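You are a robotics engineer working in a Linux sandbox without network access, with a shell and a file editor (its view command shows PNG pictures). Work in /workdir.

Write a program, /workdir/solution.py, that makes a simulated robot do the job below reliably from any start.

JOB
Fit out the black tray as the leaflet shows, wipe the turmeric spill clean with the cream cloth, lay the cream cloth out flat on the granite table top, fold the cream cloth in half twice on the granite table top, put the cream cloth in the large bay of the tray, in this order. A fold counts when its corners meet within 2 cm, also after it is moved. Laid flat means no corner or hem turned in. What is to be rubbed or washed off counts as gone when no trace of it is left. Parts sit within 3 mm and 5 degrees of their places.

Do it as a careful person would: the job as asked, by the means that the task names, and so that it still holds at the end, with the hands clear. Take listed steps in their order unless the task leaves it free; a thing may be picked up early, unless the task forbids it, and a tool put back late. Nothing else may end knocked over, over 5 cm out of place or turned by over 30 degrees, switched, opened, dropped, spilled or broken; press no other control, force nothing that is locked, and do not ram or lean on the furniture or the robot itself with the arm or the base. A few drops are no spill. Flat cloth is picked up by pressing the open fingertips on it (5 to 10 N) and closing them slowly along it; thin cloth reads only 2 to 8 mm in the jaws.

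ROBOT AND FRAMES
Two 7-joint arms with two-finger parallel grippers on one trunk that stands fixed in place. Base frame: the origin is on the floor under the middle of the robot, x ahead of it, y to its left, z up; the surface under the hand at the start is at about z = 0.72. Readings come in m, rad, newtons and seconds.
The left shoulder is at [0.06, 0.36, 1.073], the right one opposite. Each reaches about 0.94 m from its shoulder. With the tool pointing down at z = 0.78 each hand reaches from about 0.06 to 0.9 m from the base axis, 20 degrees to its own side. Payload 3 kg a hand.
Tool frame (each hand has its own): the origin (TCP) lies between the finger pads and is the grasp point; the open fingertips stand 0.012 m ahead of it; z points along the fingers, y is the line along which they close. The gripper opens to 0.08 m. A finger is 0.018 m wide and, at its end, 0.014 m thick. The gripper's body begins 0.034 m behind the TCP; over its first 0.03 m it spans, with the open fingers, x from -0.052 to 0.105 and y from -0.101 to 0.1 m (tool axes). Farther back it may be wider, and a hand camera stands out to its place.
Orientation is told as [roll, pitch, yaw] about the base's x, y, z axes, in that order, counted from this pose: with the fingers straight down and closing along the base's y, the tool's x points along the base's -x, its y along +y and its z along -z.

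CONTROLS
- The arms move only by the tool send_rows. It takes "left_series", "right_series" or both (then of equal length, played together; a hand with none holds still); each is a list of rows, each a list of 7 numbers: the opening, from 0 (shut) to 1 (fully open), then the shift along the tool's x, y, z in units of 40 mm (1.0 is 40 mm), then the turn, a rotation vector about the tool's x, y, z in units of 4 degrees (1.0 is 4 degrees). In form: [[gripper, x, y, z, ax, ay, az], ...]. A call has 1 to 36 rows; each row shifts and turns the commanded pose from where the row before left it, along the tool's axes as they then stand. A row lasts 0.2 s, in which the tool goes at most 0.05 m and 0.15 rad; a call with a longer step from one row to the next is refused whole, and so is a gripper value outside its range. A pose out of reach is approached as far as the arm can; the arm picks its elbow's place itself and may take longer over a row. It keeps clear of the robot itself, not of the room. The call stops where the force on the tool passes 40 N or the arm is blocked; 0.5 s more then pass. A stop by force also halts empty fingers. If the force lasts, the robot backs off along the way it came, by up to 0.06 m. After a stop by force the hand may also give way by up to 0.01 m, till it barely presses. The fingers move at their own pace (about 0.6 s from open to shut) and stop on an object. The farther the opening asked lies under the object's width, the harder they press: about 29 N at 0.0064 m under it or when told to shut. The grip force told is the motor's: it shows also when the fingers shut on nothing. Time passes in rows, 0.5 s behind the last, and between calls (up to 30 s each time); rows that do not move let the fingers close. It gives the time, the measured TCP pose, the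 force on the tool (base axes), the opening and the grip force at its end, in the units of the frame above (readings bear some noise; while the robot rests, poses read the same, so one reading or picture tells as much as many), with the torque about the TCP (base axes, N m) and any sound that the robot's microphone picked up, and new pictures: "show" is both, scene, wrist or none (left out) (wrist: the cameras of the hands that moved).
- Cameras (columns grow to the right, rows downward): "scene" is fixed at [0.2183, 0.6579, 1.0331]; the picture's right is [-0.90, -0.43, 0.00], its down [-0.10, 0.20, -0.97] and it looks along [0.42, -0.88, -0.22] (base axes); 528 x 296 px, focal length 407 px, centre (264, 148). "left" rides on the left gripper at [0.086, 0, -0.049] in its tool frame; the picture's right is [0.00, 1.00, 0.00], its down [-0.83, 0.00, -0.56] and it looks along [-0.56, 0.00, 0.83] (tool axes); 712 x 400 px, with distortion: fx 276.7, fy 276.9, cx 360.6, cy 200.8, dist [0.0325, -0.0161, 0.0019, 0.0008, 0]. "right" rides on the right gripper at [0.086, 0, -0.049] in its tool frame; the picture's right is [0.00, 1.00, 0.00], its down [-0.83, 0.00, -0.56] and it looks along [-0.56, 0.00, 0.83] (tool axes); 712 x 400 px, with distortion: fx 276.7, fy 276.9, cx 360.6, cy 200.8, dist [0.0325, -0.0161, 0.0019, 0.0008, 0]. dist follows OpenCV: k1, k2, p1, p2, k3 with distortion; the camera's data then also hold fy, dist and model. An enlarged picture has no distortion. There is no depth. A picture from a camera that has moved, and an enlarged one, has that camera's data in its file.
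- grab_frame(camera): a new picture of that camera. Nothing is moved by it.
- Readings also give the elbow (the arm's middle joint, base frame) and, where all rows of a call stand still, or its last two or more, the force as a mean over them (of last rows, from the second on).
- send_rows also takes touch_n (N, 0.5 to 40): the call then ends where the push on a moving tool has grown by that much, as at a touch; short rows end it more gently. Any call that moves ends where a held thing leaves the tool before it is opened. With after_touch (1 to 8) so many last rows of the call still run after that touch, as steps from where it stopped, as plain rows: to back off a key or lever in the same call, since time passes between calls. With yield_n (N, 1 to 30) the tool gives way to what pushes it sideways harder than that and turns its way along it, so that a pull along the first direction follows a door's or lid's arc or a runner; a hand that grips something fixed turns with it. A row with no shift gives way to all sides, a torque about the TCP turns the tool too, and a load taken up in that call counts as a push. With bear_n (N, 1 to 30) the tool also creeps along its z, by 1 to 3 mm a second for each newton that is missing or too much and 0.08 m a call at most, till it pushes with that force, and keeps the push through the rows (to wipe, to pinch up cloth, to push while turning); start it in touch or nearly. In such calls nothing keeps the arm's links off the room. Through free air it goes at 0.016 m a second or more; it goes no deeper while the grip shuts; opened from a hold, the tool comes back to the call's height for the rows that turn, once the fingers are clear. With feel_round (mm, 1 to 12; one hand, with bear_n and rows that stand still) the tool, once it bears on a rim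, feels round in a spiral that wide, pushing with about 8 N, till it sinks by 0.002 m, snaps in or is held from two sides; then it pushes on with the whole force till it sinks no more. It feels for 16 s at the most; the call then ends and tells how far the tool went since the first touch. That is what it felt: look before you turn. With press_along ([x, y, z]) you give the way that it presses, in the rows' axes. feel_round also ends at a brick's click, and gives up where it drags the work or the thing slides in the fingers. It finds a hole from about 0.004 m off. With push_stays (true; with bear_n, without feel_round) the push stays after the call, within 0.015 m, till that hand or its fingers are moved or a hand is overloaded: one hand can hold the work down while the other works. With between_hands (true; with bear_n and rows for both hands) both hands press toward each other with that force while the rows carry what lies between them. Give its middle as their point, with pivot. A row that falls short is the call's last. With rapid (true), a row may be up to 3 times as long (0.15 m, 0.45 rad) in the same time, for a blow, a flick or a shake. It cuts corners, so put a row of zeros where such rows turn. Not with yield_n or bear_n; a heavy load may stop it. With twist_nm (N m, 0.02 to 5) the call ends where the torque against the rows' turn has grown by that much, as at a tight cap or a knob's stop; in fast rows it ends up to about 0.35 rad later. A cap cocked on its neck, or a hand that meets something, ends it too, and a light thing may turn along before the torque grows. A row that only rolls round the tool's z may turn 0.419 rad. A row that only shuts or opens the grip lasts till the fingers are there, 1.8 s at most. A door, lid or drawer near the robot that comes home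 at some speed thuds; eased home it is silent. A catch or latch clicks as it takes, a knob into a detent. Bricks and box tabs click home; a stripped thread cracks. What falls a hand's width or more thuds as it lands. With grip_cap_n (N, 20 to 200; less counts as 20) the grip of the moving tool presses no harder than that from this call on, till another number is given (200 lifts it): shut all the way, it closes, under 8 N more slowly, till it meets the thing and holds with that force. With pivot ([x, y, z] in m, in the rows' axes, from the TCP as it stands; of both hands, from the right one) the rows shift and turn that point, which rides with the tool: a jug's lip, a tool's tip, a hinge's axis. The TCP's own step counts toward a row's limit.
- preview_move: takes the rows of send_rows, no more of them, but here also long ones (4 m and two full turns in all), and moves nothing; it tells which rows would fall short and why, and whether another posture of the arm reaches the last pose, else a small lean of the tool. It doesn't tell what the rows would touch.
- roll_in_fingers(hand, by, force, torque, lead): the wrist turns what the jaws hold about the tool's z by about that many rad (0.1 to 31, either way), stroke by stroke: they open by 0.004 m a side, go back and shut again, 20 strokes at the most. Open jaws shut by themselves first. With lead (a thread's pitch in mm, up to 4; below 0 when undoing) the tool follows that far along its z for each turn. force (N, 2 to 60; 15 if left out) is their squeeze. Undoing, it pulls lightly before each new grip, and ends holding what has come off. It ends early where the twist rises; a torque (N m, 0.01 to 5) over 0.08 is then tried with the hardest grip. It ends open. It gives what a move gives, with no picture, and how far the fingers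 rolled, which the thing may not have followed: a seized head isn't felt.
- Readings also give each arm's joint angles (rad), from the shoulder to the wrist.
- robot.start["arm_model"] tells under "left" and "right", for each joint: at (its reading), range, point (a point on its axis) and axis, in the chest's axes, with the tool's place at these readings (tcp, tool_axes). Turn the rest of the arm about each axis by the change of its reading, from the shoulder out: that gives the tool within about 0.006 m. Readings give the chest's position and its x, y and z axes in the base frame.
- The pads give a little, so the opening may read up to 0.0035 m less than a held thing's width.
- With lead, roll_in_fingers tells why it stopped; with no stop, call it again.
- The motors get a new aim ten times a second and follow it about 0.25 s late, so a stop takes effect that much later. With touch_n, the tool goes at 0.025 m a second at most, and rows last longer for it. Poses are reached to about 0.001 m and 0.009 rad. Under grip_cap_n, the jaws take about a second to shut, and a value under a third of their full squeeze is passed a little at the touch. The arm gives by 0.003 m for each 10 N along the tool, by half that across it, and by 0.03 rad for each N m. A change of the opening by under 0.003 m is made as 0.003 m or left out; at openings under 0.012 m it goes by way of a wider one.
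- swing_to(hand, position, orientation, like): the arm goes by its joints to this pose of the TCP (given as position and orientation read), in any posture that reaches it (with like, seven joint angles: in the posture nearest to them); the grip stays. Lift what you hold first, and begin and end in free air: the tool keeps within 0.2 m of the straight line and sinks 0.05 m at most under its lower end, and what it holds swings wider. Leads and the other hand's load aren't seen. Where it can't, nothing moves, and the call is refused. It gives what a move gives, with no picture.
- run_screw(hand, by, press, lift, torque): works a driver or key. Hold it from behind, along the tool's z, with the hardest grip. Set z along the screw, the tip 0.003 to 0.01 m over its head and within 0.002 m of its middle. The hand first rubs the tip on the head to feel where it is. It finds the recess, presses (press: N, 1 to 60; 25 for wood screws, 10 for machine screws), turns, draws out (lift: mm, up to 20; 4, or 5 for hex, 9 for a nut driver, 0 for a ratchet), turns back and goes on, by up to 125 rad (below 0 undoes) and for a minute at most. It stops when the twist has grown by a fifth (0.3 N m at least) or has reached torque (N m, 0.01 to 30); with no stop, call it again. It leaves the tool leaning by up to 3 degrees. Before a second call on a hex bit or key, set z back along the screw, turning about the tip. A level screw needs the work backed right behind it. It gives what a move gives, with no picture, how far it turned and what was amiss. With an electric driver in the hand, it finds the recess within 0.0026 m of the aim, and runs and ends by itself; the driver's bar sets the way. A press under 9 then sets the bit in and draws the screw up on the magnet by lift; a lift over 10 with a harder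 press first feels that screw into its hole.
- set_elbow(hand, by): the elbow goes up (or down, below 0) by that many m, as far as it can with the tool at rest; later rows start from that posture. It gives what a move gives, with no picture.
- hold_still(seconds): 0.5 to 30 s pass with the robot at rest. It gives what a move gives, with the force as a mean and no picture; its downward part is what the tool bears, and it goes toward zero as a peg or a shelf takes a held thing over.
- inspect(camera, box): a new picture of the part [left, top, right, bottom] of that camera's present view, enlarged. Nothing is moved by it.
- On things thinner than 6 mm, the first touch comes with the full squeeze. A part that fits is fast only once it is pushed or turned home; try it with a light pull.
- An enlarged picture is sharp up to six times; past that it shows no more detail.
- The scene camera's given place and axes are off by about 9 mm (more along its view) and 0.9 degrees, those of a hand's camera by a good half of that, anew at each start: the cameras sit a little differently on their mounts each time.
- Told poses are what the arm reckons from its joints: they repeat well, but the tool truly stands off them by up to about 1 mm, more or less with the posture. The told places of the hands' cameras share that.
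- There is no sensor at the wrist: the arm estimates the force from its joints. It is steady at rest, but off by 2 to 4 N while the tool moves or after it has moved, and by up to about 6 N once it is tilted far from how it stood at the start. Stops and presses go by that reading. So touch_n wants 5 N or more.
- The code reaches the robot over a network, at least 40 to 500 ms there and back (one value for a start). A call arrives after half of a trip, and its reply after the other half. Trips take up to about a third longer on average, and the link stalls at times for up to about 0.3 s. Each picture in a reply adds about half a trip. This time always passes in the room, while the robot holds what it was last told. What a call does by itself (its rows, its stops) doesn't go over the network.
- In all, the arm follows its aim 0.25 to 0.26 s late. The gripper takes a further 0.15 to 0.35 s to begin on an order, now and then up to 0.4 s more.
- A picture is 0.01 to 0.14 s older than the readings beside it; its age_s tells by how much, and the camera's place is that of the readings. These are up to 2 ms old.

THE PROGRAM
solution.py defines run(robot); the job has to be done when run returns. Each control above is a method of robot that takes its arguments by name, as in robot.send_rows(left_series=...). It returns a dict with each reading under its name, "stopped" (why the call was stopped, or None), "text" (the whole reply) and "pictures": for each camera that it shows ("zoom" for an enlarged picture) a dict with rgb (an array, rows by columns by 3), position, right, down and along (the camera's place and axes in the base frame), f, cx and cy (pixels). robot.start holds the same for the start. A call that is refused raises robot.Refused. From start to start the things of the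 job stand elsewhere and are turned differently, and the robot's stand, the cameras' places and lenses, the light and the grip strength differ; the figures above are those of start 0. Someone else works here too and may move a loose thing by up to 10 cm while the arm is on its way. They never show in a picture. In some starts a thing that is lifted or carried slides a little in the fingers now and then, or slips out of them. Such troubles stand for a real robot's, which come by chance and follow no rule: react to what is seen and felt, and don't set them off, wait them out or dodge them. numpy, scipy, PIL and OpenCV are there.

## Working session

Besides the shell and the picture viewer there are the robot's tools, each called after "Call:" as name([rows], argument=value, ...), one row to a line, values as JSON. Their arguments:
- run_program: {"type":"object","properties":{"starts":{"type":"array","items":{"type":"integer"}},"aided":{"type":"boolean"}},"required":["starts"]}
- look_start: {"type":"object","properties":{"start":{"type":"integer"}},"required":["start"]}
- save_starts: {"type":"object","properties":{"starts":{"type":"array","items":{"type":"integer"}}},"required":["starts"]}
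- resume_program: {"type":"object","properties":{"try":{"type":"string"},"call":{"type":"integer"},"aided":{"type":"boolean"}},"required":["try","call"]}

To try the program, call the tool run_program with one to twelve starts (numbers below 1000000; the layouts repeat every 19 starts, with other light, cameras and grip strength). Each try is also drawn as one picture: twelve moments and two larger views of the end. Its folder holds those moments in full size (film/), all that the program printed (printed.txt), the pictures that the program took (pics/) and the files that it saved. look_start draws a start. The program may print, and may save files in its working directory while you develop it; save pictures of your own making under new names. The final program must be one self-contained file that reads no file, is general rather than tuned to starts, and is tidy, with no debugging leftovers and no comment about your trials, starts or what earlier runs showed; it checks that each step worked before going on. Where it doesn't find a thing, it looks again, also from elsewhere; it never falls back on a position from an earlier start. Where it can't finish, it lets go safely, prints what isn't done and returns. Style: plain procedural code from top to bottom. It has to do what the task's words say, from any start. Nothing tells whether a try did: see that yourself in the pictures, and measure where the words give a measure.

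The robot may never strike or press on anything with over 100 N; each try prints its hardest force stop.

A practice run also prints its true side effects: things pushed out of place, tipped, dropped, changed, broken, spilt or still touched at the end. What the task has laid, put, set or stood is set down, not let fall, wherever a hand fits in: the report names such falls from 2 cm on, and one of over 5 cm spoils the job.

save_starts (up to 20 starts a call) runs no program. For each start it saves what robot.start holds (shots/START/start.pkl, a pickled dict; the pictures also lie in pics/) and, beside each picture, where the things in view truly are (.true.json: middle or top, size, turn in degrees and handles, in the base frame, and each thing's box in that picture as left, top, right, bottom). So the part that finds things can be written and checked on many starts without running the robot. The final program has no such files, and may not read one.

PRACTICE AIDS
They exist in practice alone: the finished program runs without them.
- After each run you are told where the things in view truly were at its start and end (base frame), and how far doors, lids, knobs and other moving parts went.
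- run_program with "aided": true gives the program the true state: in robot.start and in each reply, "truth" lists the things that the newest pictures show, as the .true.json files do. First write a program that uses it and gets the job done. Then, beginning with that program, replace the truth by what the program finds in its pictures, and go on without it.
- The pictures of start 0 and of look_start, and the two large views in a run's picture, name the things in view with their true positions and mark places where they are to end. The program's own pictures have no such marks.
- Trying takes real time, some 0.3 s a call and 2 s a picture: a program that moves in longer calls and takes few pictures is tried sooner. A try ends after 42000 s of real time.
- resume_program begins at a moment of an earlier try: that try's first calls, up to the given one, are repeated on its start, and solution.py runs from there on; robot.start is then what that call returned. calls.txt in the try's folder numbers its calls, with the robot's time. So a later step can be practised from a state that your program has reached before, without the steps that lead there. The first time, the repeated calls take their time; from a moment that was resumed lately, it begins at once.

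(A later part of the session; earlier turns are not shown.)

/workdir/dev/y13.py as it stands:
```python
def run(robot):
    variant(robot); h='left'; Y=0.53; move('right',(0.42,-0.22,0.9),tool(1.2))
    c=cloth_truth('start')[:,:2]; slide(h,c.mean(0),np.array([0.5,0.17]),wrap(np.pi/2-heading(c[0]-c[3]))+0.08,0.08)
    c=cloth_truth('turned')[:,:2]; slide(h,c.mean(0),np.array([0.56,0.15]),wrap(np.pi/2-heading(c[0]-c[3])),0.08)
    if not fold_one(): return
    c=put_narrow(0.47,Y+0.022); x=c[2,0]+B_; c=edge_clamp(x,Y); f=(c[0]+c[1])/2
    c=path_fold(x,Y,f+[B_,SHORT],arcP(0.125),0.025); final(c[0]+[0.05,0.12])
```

View /workdir/view/a.png

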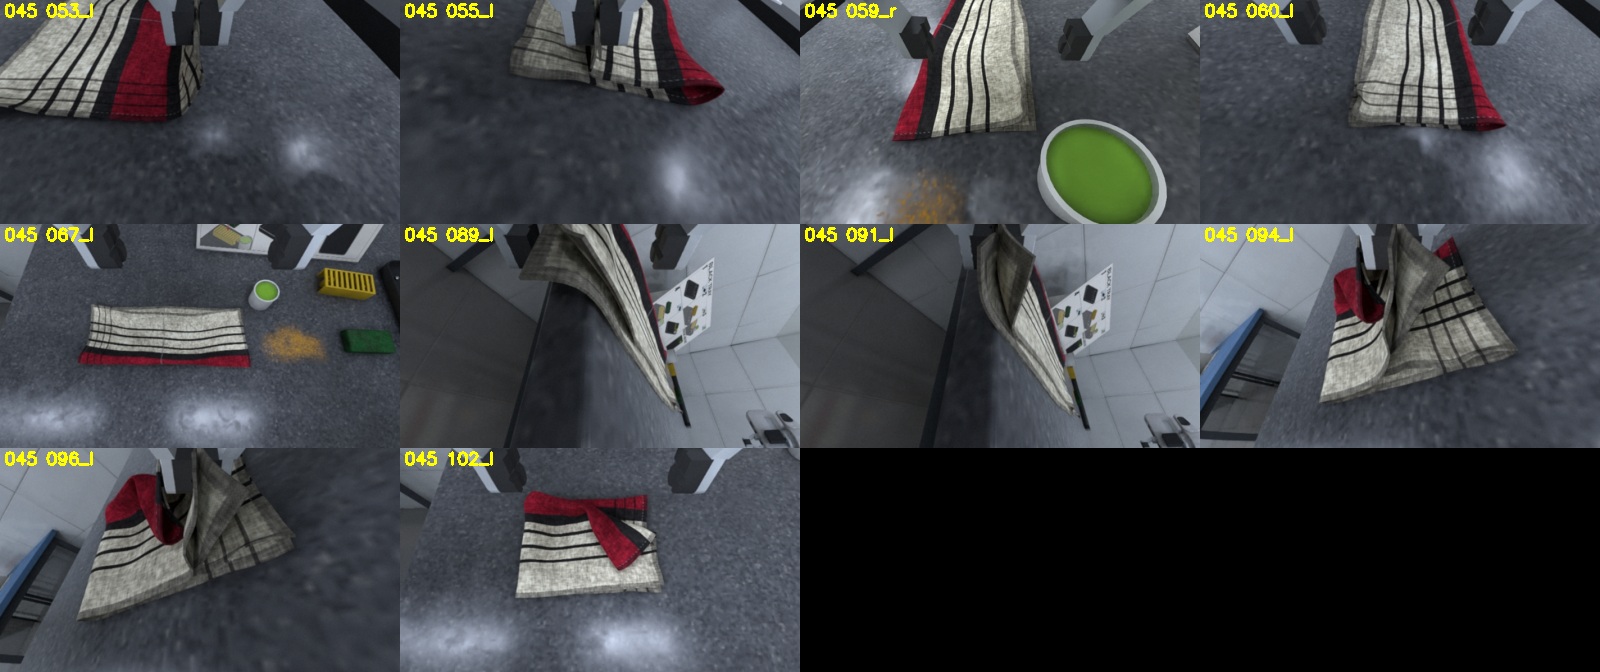

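```bash
cd /workdir && ls && wc -l src/*.py dev/xl2.py dev/y13.py && cat src/10_base.py
```

```text
__pycache__
dev
pics
runs
shots
solution.py
src
start0
view
  345 src/10_base.py
  251 src/20_find.py
  345 src/30_parts.py
   14 src/90_run.py
  197 dev/xl2.py
    7 dev/y13.py
 1159 total
"""Fit out the tray, wipe up the spill, then spread, fold and stow the cloth."""

import cv2
import numpy as np
from scipy import ndimage
from scipy.optimize import least_squares
from scipy.spatial.transform import Rotation

HANDS = ("left", "right")
SIDE = {"left": 1.0, "right": -1.0}
OTHER = {"left": "right", "right": "left"}
TABLE = 0.72                # height of the table top
TIP = 0.012                 # fingertips ahead of the TCP
JAW = 0.08                  # full opening
TRAVEL = TABLE + 0.16       # TCP height that clears everything but the leaflet
UP = np.array([0.0, 0.0, 1.0])

state = {}                  # the robot, its last reading and what has been seen so far


# ---------------------------------------------------------------- geometry

def unit(vector):
    vector = np.asarray(vector, float)
    return vector / max(np.linalg.norm(vector), 1e-9)


def heading(vector):
    return float(np.arctan2(vector[1], vector[0]))


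def direction(angle):
    return np.array([np.cos(angle), np.sin(angle)])


def left_of(vector):
    return np.array([-vector[1], vector[0]])


def wrap(angle, period=2 * np.pi):
    return (angle + period / 2) % period - period / 2


def at(xy, z):
    return np.array([xy[0], xy[1], z], float)


def spin(yaw):
    return Rotation.from_euler("z", yaw).as_matrix()


def tool(yaw=0.0, lean=0.0):
    """Tool axes: fingers down, leant toward the camera's side, then turned by yaw."""
    return spin(yaw) @ Rotation.from_euler("y", lean).as_matrix() @ np.diag([-1.0, 1.0, -1.0])


def tool_yaw(axes):
    return heading(axes[:, 1]) - np.pi / 2


def shoulder(hand):
    return np.array([0.06, 0.36 * SIDE[hand], 1.073])


def wrist_twist(hand, position, yaw):
    """How far the last joint stands from the middle of its range."""
    return wrap(yaw - heading(at(position, 0) - shoulder(hand)) + SIDE[hand] * np.pi / 4)


def reachable(hand, position, axes):
    to_flange = position - 0.207 * axes[:, 2] - shoulder(hand)
    along = to_flange @ axes[:, 2]
    across = np.linalg.norm(to_flange - along * axes[:, 2])
    stretch = np.hypot(along, across - 0.088)
    return 0.2 < stretch < 0.705 and abs(wrist_twist(hand, position, tool_yaw(axes))) < 2.55


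def easy_yaw(hand, position, yaw):
    """Of a yaw and its opposite, the one that is easier on the wrist."""
    return min((yaw, yaw + np.pi), key=lambda y: abs(wrist_twist(hand, position, y)))


# ---------------------------------------------------------------- motion

def pose(hand):
    reading = state["reading"]
    turn = Rotation.from_euler("xyz", reading[hand + "_orientation"]).as_matrix()
    return np.array(reading[hand + "_position"], float), turn @ tool()


def opening(hand):
    return state["reading"][hand + "_grip_width"]


def force(hand):
    return np.array(state["reading"][hand + "_contact_force"], float)


def play(tracks, **options):
    """Take each hand through its list of (position, axes[, opening]), one pose a row."""
    series = {}
    for hand, track in tracks.items():
        position, axes = pose(hand)
        rows = []
        for point in track:
            if len(point) > 2:
                state["grip"][hand] = point[2]
            shift = axes.T @ (point[0] - position) / 0.04
            turn = np.degrees(Rotation.from_matrix(axes.T @ point[1]).as_rotvec()) / 4
            grip = float(np.clip(state["grip"][hand] / JAW, 0, 1))
            rows.append([grip] + shift.tolist() + turn.tolist())
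            position, axes = point[:2]
        series[hand + "_series"] = rows
    for first in range(0, len(rows), 36):
        batch = {name: every[first:first + 36] for name, every in series.items()}
        state["reading"] = state["robot"].send_rows(**batch, **options)
        if state["reading"]["stopped"] or "out of reach" in state["reading"]["text"]:
            return False
    return True


def between(hand, start, goal, shares):
    """Poses on the straight way between two poses; the wrist turns within its range."""
    yaws = [tool_yaw(axes) for _, axes in (start, goal)]
    bearings = [heading(position - shoulder(hand)) for position, _ in (start, goal)]
    turn = (wrist_twist(hand, goal[0], yaws[1]) + bearings[1]
            - wrist_twist(hand, start[0], yaws[0]) - bearings[0])
    tilt = Rotation.from_matrix((spin(turn) @ start[1]).T @ goal[1]).as_rotvec()
    poses = [(start[0] + share * (goal[0] - start[0]),
              spin(share * turn) @ start[1] @ Rotation.from_rotvec(share * tilt).as_matrix())
             for share in shares]
    return poses, abs(turn) + np.linalg.norm(tilt)


def follow(paths, speed=0.2, settle=0, **options):
    """Take the hands together through equally many waypoints (position, axes)."""
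    tracks = {hand: [pose(hand)] for hand in paths}
    for goals in zip(*paths.values()):
        count = 1
        for hand, goal in zip(paths, goals):
            start = tracks[hand][-1]
            count = max(count, np.linalg.norm(goal[0] - start[0]) / (0.2 * speed),
                        between(hand, start, goal, [])[1] / 0.14)
        count = int(np.ceil(count))
        for hand, goal in zip(paths, goals):
            shares = np.arange(1, count + 1) / count
            tracks[hand] += between(hand, tracks[hand][-1], goal, shares)[0]
    return play({hand: track[1:] + track[-1:] * settle for hand, track in tracks.items()},
                **options)


def move(hand, position, axes=None, speed=0.2, **options):
    axes = pose(hand)[1] if axes is None else axes
    return follow({hand: [(np.asarray(position, float), axes)]}, speed, **options)


def rise(hand, height, speed=0.2):
    position = pose(hand)[0]
    if position[2] < height - 0.005:
        move(hand, at(position, height), speed=speed)


def set_jaws(hands, width, rows=3, **options):
    """Change the opening evenly over some rows, with the hands at rest."""
    tracks = {}
    for hand in hands:
        widths = np.linspace(opening(hand), width, rows + 1)[1:].tolist() + [width] * 2
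        tracks[hand] = [(*pose(hand), w) for w in widths]
    return play(tracks, **options)


# ---------------------------------------------------------------- cameras

def make_view(picture, mount, grey):
    """A picture with its corrected camera; colours are scaled so that the granite reads 1."""
    axes = np.array([picture["right"], picture["down"], picture["along"]], float).T
    matrix = np.array([[picture["f"], 0, picture["cx"]],
                       [0, picture.get("fy", picture["f"]), picture["cy"]], [0, 0, 1.0]])
    return {"rgb": (picture["rgb"] / grey).astype(np.float32),
            "position": np.array(picture["position"], float) + axes @ mount[:3],
            "axes": axes @ Rotation.from_rotvec(mount[3:6]).as_matrix(),
            "matrix": matrix, "dist": np.array(picture.get("dist", np.zeros(5)), float)}


def hand_view(hand, picture):
    view = make_view(picture, state["mount"][hand], state["grey"][hand])
    view["clear"] = ~finger_shade(view, hand)
    return view


def look(hand):
    return hand_view(hand, state["robot"].grab_frame(camera=hand)["pictures"][hand])


def project(view, points):
    local = (np.asarray(points) - view["position"]) @ view["axes"]
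    depth = np.maximum(local[..., 2], 1e-3)
    x, y = local[..., 0] / depth, local[..., 1] / depth
    square = np.minimum(x * x + y * y, 3.0)
    k1, k2, p1, p2 = view["dist"][:4]
    radial = 1 + k1 * square + k2 * square ** 2
    u, v = np.clip(x, -2, 2), np.clip(y, -2, 2)
    x = x * radial + 2 * p1 * u * v + p2 * (square + 2 * u * u)
    y = y * radial + p1 * (square + 2 * v * v) + 2 * p2 * u * v
    matrix = view["matrix"]
    return np.stack([x * matrix[0, 0] + matrix[0, 2], y * matrix[1, 1] + matrix[1, 2]], -1)


def cast(view, pixels, z):
    """Where the rays through some pixels meet the level z."""
    pixels = np.asarray(pixels, float).reshape(-1, 1, 2)
    flat = cv2.undistortPoints(pixels, view["matrix"], view["dist"]).reshape(-1, 2)
    rays = np.c_[flat, np.ones(len(flat))] @ view["axes"].T
    reach = (z - view["position"][2]) / np.minimum(rays[:, 2], -1e-3)
    return view["position"] + rays * reach[:, None]


def make_grid(centre, half, step):
    """A map of part of the table: rows run along x, columns along y."""
    half = np.ones(2) * half
    return {"origin": np.asarray(centre[:2], float) - half, "step": step,
            "shape": tuple(np.round(2 * half / step).astype(int) + 1)}


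def to_world(grid, cells):
    return grid["origin"] + np.asarray(cells, float) * grid["step"]


def to_cells(grid, points):
    return (np.asarray(points, float)[..., :2] - grid["origin"]) / grid["step"]


def grid_points(grid):
    return to_world(grid, np.moveaxis(np.indices(grid["shape"]), 0, -1))


def sample(view, points):
    """The colours at an array of world points, and which of these points are in sight."""
    pixels = project(view, points).astype(np.float32)
    clear = view.get("clear", np.ones(view["rgb"].shape[:2], bool)).astype(np.float32)
    seen = cv2.remap(clear, pixels, None, cv2.INTER_LINEAR) > 0.99
    return cv2.remap(view["rgb"], pixels, None, cv2.INTER_LINEAR), seen


def top_view(view, grid, z=TABLE):
    return sample(view, np.dstack([grid_points(grid), np.full(grid["shape"], z)]))


def box_corners(low, high):
    return np.array([[x, y, z] for x in (low[0], high[0]) for y in (low[1], high[1])
                     for z in (low[2], high[2])])


def silhouette(view, points):
    """The pixels covered by the convex body with these corners."""
    mask = np.zeros(view["rgb"].shape[:2], np.uint8)
    pixels = np.clip(project(view, points), -5000, 5000).astype(np.int32)
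    cv2.fillConvexPoly(mask, cv2.convexHull(pixels), 1)
    return mask > 0


def finger_shade(view, hand):
    """The pixels that a hand's own fingers cover."""
    position, axes = pose(hand)
    inner = opening(hand) / 2
    finger = np.vstack([box_corners((-0.011, inner - 0.001, -0.012), (0.011, inner + 0.017, 0.013)),
                        box_corners((-0.012, inner, -0.032), (0.012, inner + 0.028, -0.022))])
    return np.logical_or(*[silhouette(view, position + (finger * [1, side, 1]) @ axes.T)
                           for side in (1, -1)])


def blobs(mask, least=1):
    """The connected patches of a mask with at least so many pixels, largest first."""
    labels, _ = ndimage.label(mask, np.ones((3, 3)))
    sizes = np.bincount(labels.ravel())[1:]
    return [labels == i + 1 for i in np.argsort(-sizes)[:12] if sizes[i] >= least]


def morph(mask, operation, radius):
    disc = cv2.getStructuringElement(cv2.MORPH_ELLIPSE, (2 * radius + 1, 2 * radius + 1))
    return cv2.morphologyEx(mask.astype(np.uint8), operation, disc) > 0


def blur(image, sigma):
    return cv2.GaussianBlur(image.astype(np.float32), (0, 0), sigma)


def match_speckle(views, grid):
    """Pixel pairs that show the same speck of granite in two views."""
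    maps = []
    for view in views:
        rgb, seen = top_view(view, grid)
        grey = rgb.mean(2) / np.median(rgb[seen])
        maps.append((blur(grey, 1) - blur(grey, 5), seen))
    half, slack = 18, 24
    reach = half + slack
    pairs = []
    for row in range(reach, grid["shape"][0] - reach, 24):
        for column in range(reach, grid["shape"][1] - reach, 24):
            patch = np.s_[row - half:row + half + 1, column - half:column + half + 1]
            around = np.s_[row - reach:row + reach + 1, column - reach:column + reach + 1]
            if not all(seen[patch].all() for _, seen in maps) or maps[0][0][patch].std() > 0.09:
                continue
            score = cv2.matchTemplate(maps[1][0][around], maps[0][0][patch], cv2.TM_CCOEFF_NORMED)
            i, j = np.unravel_index(score.argmax(), score.shape)
            if score[i, j] < 0.5 or min(i, j) == 0 or max(i, j) == 2 * slack:
                continue
            fine = [0.5 * (a - c) / (a - 2 * b + c - 1e-9)
                    for a, b, c in (score[i - 1:i + 2, j], score[i, j - 1:j + 2])]
            cells = [(row, column), (row + i - slack + fine[0], column + j - slack + fine[1])]
            pairs.append([project(view, at(to_world(grid, cell), TABLE))
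                          for view, cell in zip(views, cells)])
    return np.array(pairs).reshape(-1, 2, 2)


def fit_mount(pictures, centre):
    """The shift and turn of a camera on its mount, and the granite's colour in it."""
    grid = make_grid(centre, 0.3, 0.001)
    views = [make_view(picture, np.zeros(6), 1.0) for picture in pictures]
    matches = {(a, b): match_speckle((views[a], views[b]), grid)
               for b in range(len(views)) for a in range(b)}
    matches = {key: pairs for key, pairs in matches.items() if len(pairs)}
    if sum(len(pairs) for pairs in matches.values()) < 40:
        raise RuntimeError("the hand cameras show too little of the table to be calibrated")
    # Unknown are the mount, the table's height and the arm's own small error in each view.
    spread = np.array([0.005] * 3 + [0.007] * 3 + [0.001]
                      + ([0.0005] * 3 + [0.0015] * 3) * len(pictures))

    def misfit(guess):
        trial = [make_view({**picture, "rgb": np.zeros(3)}, guess[:6] + error, 1.0)
                 for picture, error in zip(pictures, guess[7:].reshape(-1, 6))]
        z = TABLE + guess[6]
        gaps = [(cast(trial[a], pairs[:, 0], z) - cast(trial[b], pairs[:, 1], z))[:, :2].ravel()
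                for (a, b), pairs in matches.items()]
        return np.r_[weights * np.concatenate(gaps) / 0.0007, guess / spread], np.concatenate(gaps)

    guess, weights = np.zeros(len(spread)), 0.05
    for tolerance in (0.004, 0.002, 0.001, 0.0005, 0.0005):
        guess = least_squares(lambda g: misfit(g)[0], guess, x_scale=spread, max_nfev=4).x
        weights = 1 / (1 + (misfit(guess)[1] / tolerance) ** 2)
    guess[:3] -= guess[6] * views[0]["axes"][2]
    rgb, seen = top_view(views[0], make_grid((0.55, 0.0), (0.15, 0.45), 0.003))
    colours = rgb[seen]
    level = colours.sum(1) / np.median(colours.sum(1))
    return guess[:6], np.median(colours[abs(level - 1) < 0.25], axis=0)
```

```bash
cd /workdir && cat dev/xl2.py dev/y13.py dev/v.sh dev/build.sh dev/wrap.py dev/resume.py
```

```text
def tilted(A,d,a):
    return Rotation.from_rotvec(a*at(left_of(d),0)).as_matrix()@A
def pinch(G,w=0.05,F=8,hover=0.79):
    for h in G: state['grip'][h]=w; rise(h,hover)
    follow({h:[(at(p,hover),A)] for h,(p,A) in G.items()})
    follow({h:[(at(p,0.738),A)] for h,(p,A) in G.items()},speed=0.08,settle=1)
    play({h:[(at(p,pose(h)[0][2]),A)]*6 for h,(p,A) in G.items()},bear_n=F)
    for _ in range(3):
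        if set_jaws(list(G),0.0,rows=int(np.ceil(max(opening(h) for h in G)/0.006))+1,bear_n=F): break
    log('WIDTH',*[opening(h) for h in G])
    return min(opening(h) for h in G)
def two(pl,pr,w=0.045,F=8):
    y=heading(pl-pr)-np.pi/2
    return pinch({'left':(pl,tool(y-np.pi/2)),'right':(pr,tool(y+np.pi/2))},w,F)>0.001
def bar(H,P,speed=0.2,settle=0):
    "waypoints (xy,z,way,span,lean)"
    return follow({h:[(at(np.array(p)+SIDE[h]*s/2*direction(a+np.pi/2),z),tilted(tool(a-SIDE[h]*np.pi/2),direction(a),l)) for p,z,a,s,l in P] for h in H},speed,settle)
def barnow(H):
    if len(H)==1: return pose(H[0])[0][:2],tool_yaw(pose(H[0])[1])+SIDE[H[0]]*np.pi/2,0
    l,r=pose('left')[0],pose('right')[0]; m=(l+r)/2
    return m[:2],heading(l-r)-np.pi/2,np.linalg.norm(l-r)+0.002
def corners2(l,r,a=0.028,b=0.016):
    e=unit(l-r); n=-left_of(e)
    return l-b*e+a*n,r+b*e+a*n
def down(h,p,A,z,w=0.0):
    state['grip'][h]=w; rise(h,0.79); move(h,at(p,0.79),A); move(h,at(p,z),speed=0.08,settle=1)
def sweep(h,p,d,L,z=0.737):
    down(h,p,tool(easy_yaw(h,p,heading(d))),z,0.004); move(h,at(p+L*d,z),speed=0.12); rise(h,0.8)
def topshot(Y,tag,X=0.52):
    follow({'left':[(np.array([X,Y+0.03,1.0]),tool(-0.0,0.3))],'right':[(np.array([0.42,-0.22,0.9]),tool(1.2))]},settle=1)
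    return cloth_truth(tag,'left')[:,:2]
def slide(h,p,q,turn,w=0.06,F=8):
    y0=heading(p-shoulder(h)[:2])-SIDE[h]*np.pi/4-turn/2
    down(h,p,tool(y0),0.738,w); play({h:[pose(h)]*5},bear_n=F)
    move(h,at(q,pose(h)[0][2]),tool(y0+turn),speed=0.12,bear_n=F); rise(h,0.8)
def stretch(Y=0.13,lean=0.3,zend=0.75,wopen=0.04):
    H=HANDS; p,a,s=barnow(H)
    if not bar(H,[(p+0.05*direction(a),0.88,a,s,0),((0.46,Y),1.08,0,s,0),((0.33,Y),1.08,0,s,0)],settle=4): raise RuntimeError('lost')
    bar(H,[((0.37,Y),1.045,0,s,0),((0.45,Y),0.99,0,s,0),((0.65,Y),zend+0.03,0,s,lean),((0.685,Y),zend,0,s,lean)])
    set_jaws(H,wopen,rows=1); bar(H,[((0.71,Y),0.82,0,s,lean/2)],0.12)
    return topshot(Y,'free')
def drape(H,end,way,l,tag,lean=0.15,zend=0.745,floor=TABLE,run_in=0.08,wopen=0.06):
    p,a,s=barnow(H); d=direction(way); end=np.array(end); z=floor+TIP+l
    p0=end-(l+0.03+run_in)*d
    bar(H,[(p,z+0.015,a,s,0)],0.12)
    bar(H,[(p0,z+0.015,way,s,0)],0.15,settle=3); cloth_truth('hung'+tag)
    bar(H,[(p0+run_in*d,z-0.015,way,s,0),(end-0.025*d,zend+0.015,way,s,lean),(end,zend,way,s,lean)],0.12); cloth_truth('laid'+tag,H[-1])
    set_jaws(H,wopen,rows=1); bar(H,[(end+0.005*d,zend+0.075,way,s,0)],0.1)
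def smooth(l,r,z,back=0.07,inset=0.012):
    "stroke outward over the far corners l, r"
    a=heading(l-r)-np.pi/2; d=direction(a); p=(l+r)/2; s=np.linalg.norm(l-r)-2*inset
    for h in HANDS: state['grip'][h]=0.0; rise(h,0.79)
    bar(HANDS,[(p-back*d,0.79,a,s,0)],0.15); bar(HANDS,[(p-back*d,z+0.001,a,s,0)],0.08,settle=1)
    bar(HANDS,[(p-back*d,z,a,s,0),(p+0.012*d,z,a,s,0),(p+0.02*d,z+0.01,a,s,0)],0.07); bar(HANDS,[(p+0.02*d,0.8,a,s,0)])
def foldover(goal,way,bite,H,lean=0.3,zend=0.752,wopen=0.08,tag=''):
    p,t,s=barnow(HANDS); d=direction(way); g=goal-bite*d; z=0.735
    P=[(p+(g-p)*u,zz,t+(way-t)*u,s,lean*u) for u,zz in ((0.1,z+0.45*H),(0.3,z+0.88*H),(0.55,z+H),(0.8,z+0.68*H),(1,zend))]
    if not bar(HANDS,P[:2],0.12): return False
    cloth_truth('up'+tag,'left')
    if not bar(HANDS,P[2:],0.12,settle=1): return False
    cloth_truth('laid'+tag,'left')
    set_jaws(HANDS,wopen,rows=1); bar(HANDS,[(g+0.01*d,0.8,way,s,lean/2)],0.1)
    return True
def unpinch(h,w,z=0.742):
    move(h,at(pose(h)[0],z),speed=0.06,settle=1); play({h:[pose(h)]*5},bear_n=6)
    set_jaws([h],w,rows=5,bear_n=6); rise(h,0.81,0.1)
def wedge_grip(h,tip,out,a=0.025):
    "camera outside the corner, looking in along the bisector"
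    return tip-a*out,tool(heading(-out))
def close_anchored(G,F=8,step=0.006):
    "G: hand -> direction toward the finger that stays"
    for _ in range(3):
        n=int(np.ceil(max(opening(h) for h in G)/step))+1
        T={h:[(pose(h)[0]+at(d,0)*opening(h)/2*np.clip((i-0.5)/n,0,1),pose(h)[1],opening(h)*max(0,1-i/n)) for i in range(1,n+3)] for h,d in G.items()}
        if play(T,bear_n=F): break
    log('WIDTH',*[opening(h) for h in G])
def land(G,w,F=8,hover=0.79,z=0.738):
    for h in G: state['grip'][h]=w; rise(h,hover)
    follow({h:[(at(p,hover),A)] for h,(p,A) in G.items()})
    follow({h:[(at(p,z),A)] for h,(p,A) in G.items()},speed=0.08,settle=1)
    play({h:[(at(p,pose(h)[0][2]),A)]*6 for h,(p,A) in G.items()},bear_n=F)
def strip():
    c=cloth_truth('start')[:,:2]; n,f=(c[1]+c[2])/2,(c[0]+c[3])/2
    if n[0]>f[0]: n,f=f,n
    d=unit(f-n); return n,f,d,left_of(d)
def both(tag):
    look('right'); return cloth_truth(tag,'left')[:,:2]
def final(f,tag='end'):
    for h in HANDS: rise(h,0.82); state['grip'][h]=JAW
    follow({'left':[(at(f+[0.0,-0.04],0.86),tool(0,0.3))],'right':[(np.array([0.42,-0.22,0.9]),tool(1.2))]},settle=1); return cloth_truth(tag,'left')[:,:2]
def spread(G,d,roll=0.06,F=6,n=6):
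    "rear finger pins, front finger strokes by opening; G: hand -> start of the closed tips"
    G={h:(p,tilted(tool(heading(d)-SIDE[h]*np.pi/2),d,-roll)) for h,p in G.items()}
    land(G,0.0,F,z=0.74)
    play({h:[(pose(h)[0]+at(d,0)*0.04*min(1,i/n),pose(h)[1],JAW*min(1,i/n)) for i in range(1,n+3)] for h in G},bear_n=F)
    follow({h:[(pose(h)[0]+at(d*x,z),pose(h)[1]) for x,z in ((0,0.004),(0.025,0.006),(0.03,0.055))] for h in G},0.1)
def fold2(H,n,d,e,w,a,roll,lean,zend,b):
    G={h:(n+a*d-b[h]*e,tilted(tool(heading(d)-SIDE[h]*np.pi/2),d,-roll)) for h in H}
    land(G,w,8,z=0.74); close_anchored({h:d for h in H}); c=cloth_truth('pinched')[:,:2]; f=(c[1]+c[2])/2
    p,t,s=barnow(H); g=p+(f-n)-2*(a+w/2)*d+0.004*d; z=0.735; Hh=0.075
    P=[(p+(g-p)*u,zz,t,s,lean*u) for u,zz in ((0.1,z+0.45*Hh),(0.3,z+0.88*Hh),(0.55,z+Hh),(0.8,z+0.75*Hh),(1,zend))]
    bar(H,P,0.12,settle=1); cloth_truth('laid','left')
    set_jaws(H,0.08,rows=1); bar(H,[(g+0.01*d,0.8,t,s,0)],0.1); cloth_truth('rel','left')
    return f
def pin_release(H,d,F=6,lift=0.003,L=0.05,n=5,tag=''):
    play({h:[pose(h)]*5 for h in H},bear_n=F); cloth_truth('pinned'+tag)
    play({h:[(pose(h)[0]+at(d,0)*0.038*np.clip((i-0.5)/n,0,1),pose(h)[1],JAW*min(1,i/n)) for i in range(1,n+3)] for h in H},bear_n=F); cloth_truth('open'+tag,H[0])
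    follow({h:[(pose(h)[0]+at(d*x,z),pose(h)[1]) for x,z in ((0,lift),(0.001,lift),(L,lift),(L+0.005,0.055))] for h in H},0.08); cloth_truth('rel'+tag,H[0])
def fold3(H,n,d,e,w,a,roll,b,extra=0.004,Hh=0.075,rollend=0.05,F=8):
    G={h:(n+a*d-b[h]*e,tilted(tool(heading(d)-SIDE[h]*np.pi/2),d,-roll)) for h in H}
    land(G,w,F,z=0.74); close_anchored({h:d for h in H},F); c=cloth_truth('pinched')[:,:2]; f=c[np.argsort(c@d)[2:]].mean(0)
    p,t,s=barnow(H); g=p+((f-n)@d-2*(a+w/2)+extra)*d; z=0.735
    P=[(p+(g-p)*u,zz,t,s,l) for u,zz,l in ((0.1,z+0.45*Hh,0),(0.3,z+0.88*Hh,0),(0.55,z+Hh,0),(0.8,z+0.7*Hh,0),(1,0.757,-rollend),(1,0.742,-rollend))]
    bar(H,P,0.12,settle=1); cloth_truth('laid','left')
    return f
def tip_pose(p,z,d,roll,yaw=None):
    "pose with the middle of the fingertips at (p,z); roll<0: fingers point along d"
    A=tilted(tool(heading(d)+np.pi/2 if yaw is None else yaw),d,roll); return at(p,z)-TIP*A[:,2],A
def edge_clamp(x,Y,roll=1.1,w=0.06,out=0.005):
    h='left'; d=np.array([0,-1.0]); p,A=tip_pose((x,Y+out),TABLE+0.003,d,-roll); up=A[:,1]*np.sign(A[2,1])
    def at_w(w): return p+(w/2*up-UP*w*0.55),A,w
    state['grip'][h]=w; rise(h,0.82); q=at_w(w)[0]+[0,0.055,0]
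    follow({h:[(at(q,0.82),A),(q,A)]}); move(h,at_w(w)[0],A,speed=0.08,settle=1); cloth_truth('under',h)
    play({h:[at_w(max(0,w*(1-i/7))) for i in range(1,11)]}); log('WIDTH',opening(h))
    return cloth_truth('clamped',h)[:,:2]
def put_strip(x,y,ang):
    for k in range(2):
        c=cloth_truth('strip')[:,:2]; n,f=(c[0]+c[3])/2,(c[1]+c[2])/2; d=unit(f-n); e=left_of(d); D=direction(ang)
        p=n+0.138*d-0.075*e; q=np.array([x,y])-0.14*D-0.075*left_of(D)
        if np.linalg.norm(p-q)>0.004 or abs(wrap(ang-heading(d)))>0.03: slide('left',p,q,wrap(ang-heading(d)),0.07)
    return cloth_truth('put')[:,:2]
def put_flat(x,y,ang):
    "middle of the c2-c3 hem to (x,y)"
    for k in range(3):
        c=cloth_truth('flat')[:,:2]; n,f=(c[0]+c[1])/2,(c[3]+c[2])/2; d=unit(f-n); D=direction(ang)
        if k==0: L=np.linalg.norm(f-n)
        p=n+(L-0.176)*d; q=np.array([x,y])-0.176*D-(0.02*D if k==0 else 0)
        if np.linalg.norm(p-q)<0.003 and abs(wrap(ang-heading(d)))<0.02: break
        slide('left',p,q,wrap(ang-heading(d)),0.08)
    return cloth_truth('put')[:,:2]
def arc_fold(x,Y,g,HH,ZE,R1,rate=0.8):
    h='left'; d=np.array([0,-1.0]); p=np.array([x,Y+0.005]); z=TABLE+0.003
    def P(a): u=(1-np.cos(a))/2; return tip_pose(p+(g-p)*u,z+HH*np.sin(a)+ZE*u,d,-1.1+min(1.1+R1,a*rate))
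    A=np.linspace(0,np.pi,9)
    follow({h:[P(a) for a in A[1:5]]},0.1); cloth_truth('up'); look(h)
    follow({h:[P(a) for a in A[5:]]},0.1); cloth_truth('laid',h)
    set_jaws([h],0.04,rows=2); move(h,pose(h)[0]-0.04*pose(h)[1][:,2],speed=0.08); return cloth_truth('rel',h)[:,:2]
def fold_two(Y,B,SHORT,HH=0.09,ZE=0.028,R1=0.6):
    h='left'; c=cloth_truth('top')[:,:2]; x=c[1,0]+B; c=edge_clamp(x,Y); n,f=(c[1]+c[2])/2,(c[0]+c[3])/2
    return arc_fold(x,Y,np.array([f[0]+B,f[1]+SHORT]),HH,ZE,R1)
def stow(q,W,LIFT,ZP=0.736,bay=np.array([0.6025,-0.485])):
    "q: middle of the crease's outer edge, crease toward -y"
    h='right'; A=tool(0); p=q+[0,W/2-0.006]
    down(h,p,A,ZP,W); cloth_truth('down',h); n=int(W/0.008)
    for _ in range(3):
        w=opening(h); P=pose(h)[0]
        if play({h:[(P+[0,(w/2-0.003)*np.clip((i-0.5)/n,0,1),0],A,w*max(0,1-i/n)) for i in range(1,n+3)]}): break
    log('WIDTH',opening(h)); cloth_truth('held',h); p=pose(h)[0][:2]; g=np.array([bay[0],bay[1]-0.092+(p-q)[1]])
    follow({h:[(at(p-[0,0.015],ZP+LIFT),A),(at([bay[0],bay[1]+0.06],ZP+LIFT),A)]},0.08); cloth_truth('rim',h)
    follow({h:[(at([bay[0],bay[1]-0.0],0.76),A),(at(g-[0,0.012],0.748),A),(at(g,0.744),A)]},0.06,settle=1); cloth_truth('in',h)
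    set_jaws([h],0.05,rows=3); rise(h,0.8,0.08); state['grip'][h]=JAW; move(h,(0.57,-0.485,0.9),tool(0,0.3),settle=1); cloth_truth('stowed',h)
def arc_fold(x,Y,g,HH,ZE,R1,rate=0.8,yawf=0,leanf=0):
    h='left'; d=np.array([0,-1.0]); p=np.array([x,Y+0.005])
    def P(a):
        u=(1-np.cos(a))/2; z=0.003+HH*np.sin(a)+ZE*u
        r=min(R1,a*rate-1.1,0.427+np.arcsin(np.clip((z-0.012)/0.111,-1,1)))
        A=spin(-yawf*np.sin(a)**0.5)@tilted(tool(0,-leanf*np.sin(a)),d,r)
        return at(p+(g-p)*u,TABLE+z)-TIP*A[:,2],A
    A=np.linspace(0,np.pi-1e-6,13)
    follow({h:[P(a) for a in A[1:8]]},0.1); cloth_truth('up',h)
    follow({h:[P(a) for a in A[8:]]},0.1); cloth_truth('laid',h)
    set_jaws([h],0.04,rows=2); move(h,pose(h)[0]-0.04*pose(h)[1][:,2],speed=0.08); return cloth_truth('rel')[:,:2]
def path_fold(x,Y,g,P,wopen=0.04):
    "P: (share, tip height, roll, yaw)"
    h='left'; d=np.array([0,-1.0]); p=np.array([x,Y+0.005]); Q=[]
    for u,z,r,y in P:
        A=spin(-y)@tilted(tool(0),d,r); Q.append((at(p+(g-p)*u,TABLE+z)-TIP*A[:,2],A))
    follow({h:Q[:-1]},0.1); cloth_truth('up',h)
    follow({h:Q[-1:]},0.1); cloth_truth('laid',h)
    set_jaws([h],wopen,rows=2); move(h,pose(h)[0]-0.04*pose(h)[1][:,2],speed=0.08); return cloth_truth('rel')[:,:2]
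RISE=[(0.02,0.026,-0.9,0),(0.15,0.066,-0.47,0),(0.37,0.09,-0.05,0),(0.63,0.09,0.3,0)]
def put_narrow(x,y):
    for k in range(3):
        c=cloth_truth('strip')[:,:2]; n,f=(c[0]+c[1])/2,(c[3]+c[2])/2; d=unit(f-n); e=left_of(d); D=direction(np.pi/2)
        if k==0: L=np.linalg.norm(f-n); log('NOTE L',L)
        p=n+(L-0.176)*d-0.06*e; q=np.array([x,y])-(0.176+0.04*(k==0))*D-0.06*left_of(D)
        if np.linalg.norm(p-q)<0.003 and abs(wrap(np.pi/2-heading(d)))<0.03: break
        slide('left',p,q,wrap(np.pi/2-heading(d)),0.06)
    return cloth_truth('put')[:,:2]
def fold_one(w=0.04,a=0.017,b=0.016,H=0.085):
    c=cloth_truth('flat')[:,:2]
    if not two(*corners2(c[0],c[3],a,b),w=w): return False
    c=cloth_truth('pinched')[:,:2]
    if not foldover((c[1]+c[2])/2,heading(c[1]-c[2])-np.pi/2,a+w/2-0.004,H,tag='1'): return False
    c=both('rel1'); smooth(c[1],c[2],0.737,0.08); state['grip']['left']=JAW; topshot(0.05,'fold1',0.58); return True
def arcP(HH,ZE=0.028,R1=0.6,rate=0.8,yaw=0):
    return [((1-np.cos(a))/2,0.003+HH*np.sin(a)+ZE*(1-np.cos(a))/2,min(R1,a*rate-1.1),yaw*np.sin(a)**0.5) for a in np.linspace(0,np.pi-1e-6,11)[1:]]
def run(robot):
    variant(robot); h='left'; Y=0.53; move('right',(0.42,-0.22,0.9),tool(1.2))
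    c=cloth_truth('start')[:,:2]; slide(h,c.mean(0),np.array([0.5,0.17]),wrap(np.pi/2-heading(c[0]-c[3]))+0.08,0.08)
    c=cloth_truth('turned')[:,:2]; slide(h,c.mean(0),np.array([0.56,0.15]),wrap(np.pi/2-heading(c[0]-c[3])),0.08)
    if not fold_one(): return
    c=put_narrow(0.47,Y+0.022); x=c[2,0]+B_; c=edge_clamp(x,Y); f=(c[0]+c[1])/2
    c=path_fold(x,Y,f+[B_,SHORT],arcP(0.125),0.025); final(c[0]+[0.05,0.12])
#!/bin/bash
# v.sh FILE 'params': build an experiment with parameters
echo "KIND='end';W=0.078;A_=0.04;ROLL=0;F_=8;ANCHOR=0;STEP=0.006;$2" > /tmp/p.py; python dev/exp.py dev/xl2.py /tmp/p.py dev/$1.py >/dev/null
#!/bin/bash
# build.sh [extra files]: development build
cd /workdir; cat src/*.py "$@" dev/wrap.py > solution.py; python3 -m py_compile solution.py; date


# ---- development wrapper ----
import pickle as _pk, time as _tm, traceback as _tb
_LOGF=[]
def log(*a):
    if not _LOGF: _LOGF.append(open('log.txt','w'))
    with np.printoptions(precision=4,suppress=True,linewidth=200):
        print(*a,file=_LOGF[0],flush=True)
class _Spy:
    def __init__(s,robot):
        s._r=robot; s.start=robot.start; s.Refused=robot.Refused; s._f=open('calls.pkl','wb'); s.n=0; s.T={}; s.t0=_tm.time()
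        s._keep('start',{},robot.start)
    def _keep(s,name,kw,r):
        d={k:v for k,v in r.items() if k!='pictures'}
        d['pictures']={c:{k:v for k,v in p.items() if k!='rgb'} for c,p in (r.get('pictures') or {}).items()}
        _pk.dump((name,kw,d),s._f); s._f.flush()
        for x in r.get('truth') or []: s.T[x['name']]=x
        if 'time' in r and name!='start':
            hs=[h for h in ('left','right') if h+'_series' in kw or kw.get('hand')==h]
            log('  #%d'%s.n,r['time'],name[:5],{k:v for k,v in kw.items() if 'series' not in k and k not in('position','orientation','like')} or '',*['%s %s %s F%s w%s'%(h[0].upper(),r[h+'_position'],r[h+'_orientation'],r[h+'_contact_force'],r[h+'_grip_width']) for h in hs],r['stopped'] or '',*[l for l in r['text'].split('\n') if not l.startswith(('time','left_','right_','chest','stopped')) and 'joints allow' not in l])
        elif name!='start': log('  #%d'%s.n,name,kw.get('camera',''))
    def __getattr__(s,name):
        f=getattr(s._r,name)
        def g(**kw):
            r=f(**kw); s.n+=1; s._keep(name,kw,r); return r
        return g
_run=run
def run(robot):
    spy=_Spy(robot)
    try: _run(spy)
    except Exception:
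        log(_tb.format_exc()); raise
    finally: log('wall',_tm.time()-spy.t0)

def dump_state():
    _pk.dump({k:v for k,v in state.items() if k not in ('robot','reading')},open('state_%d.pkl'%state['robot'].n,'wb'))
# resume.py STATE.pkl EXP.py : development build that starts from a dumped state
import sys,pickle,base64,subprocess
b=base64.b64encode(open(sys.argv[1],'rb').read()).decode()
open('/tmp/res.py','w').write('''

def restore(robot):
    import base64,pickle
    begin(robot); state.update(pickle.loads(base64.b64decode("%s")))
    if 'time' not in robot.start: state['reading']=robot.hold_still(seconds=0.5)
    for h in HANDS: state['grip'][h]=0.0 if state['reading'][h+'_finger_force']>5 else opening(h)
def cloth_truth(tag=''):
    r=state['robot'].grab_frame(camera='scene'); t=state['robot'].T['cream cloth']
    log('TRUTH',tag,t['centre'],t['own_corners'],t['lies_open'],t['top_z'],{k:v for k,v in t.items() if k not in ('centre','own_corners','lies_open','top_z','name','corners')},[x for x in r['truth'] if 'spill' in x['name']])
    return np.array(t['own_corners'])
'''%b+open(sys.argv[2]).read())
subprocess.run(['dev/build.sh','/tmp/res.py'])
```

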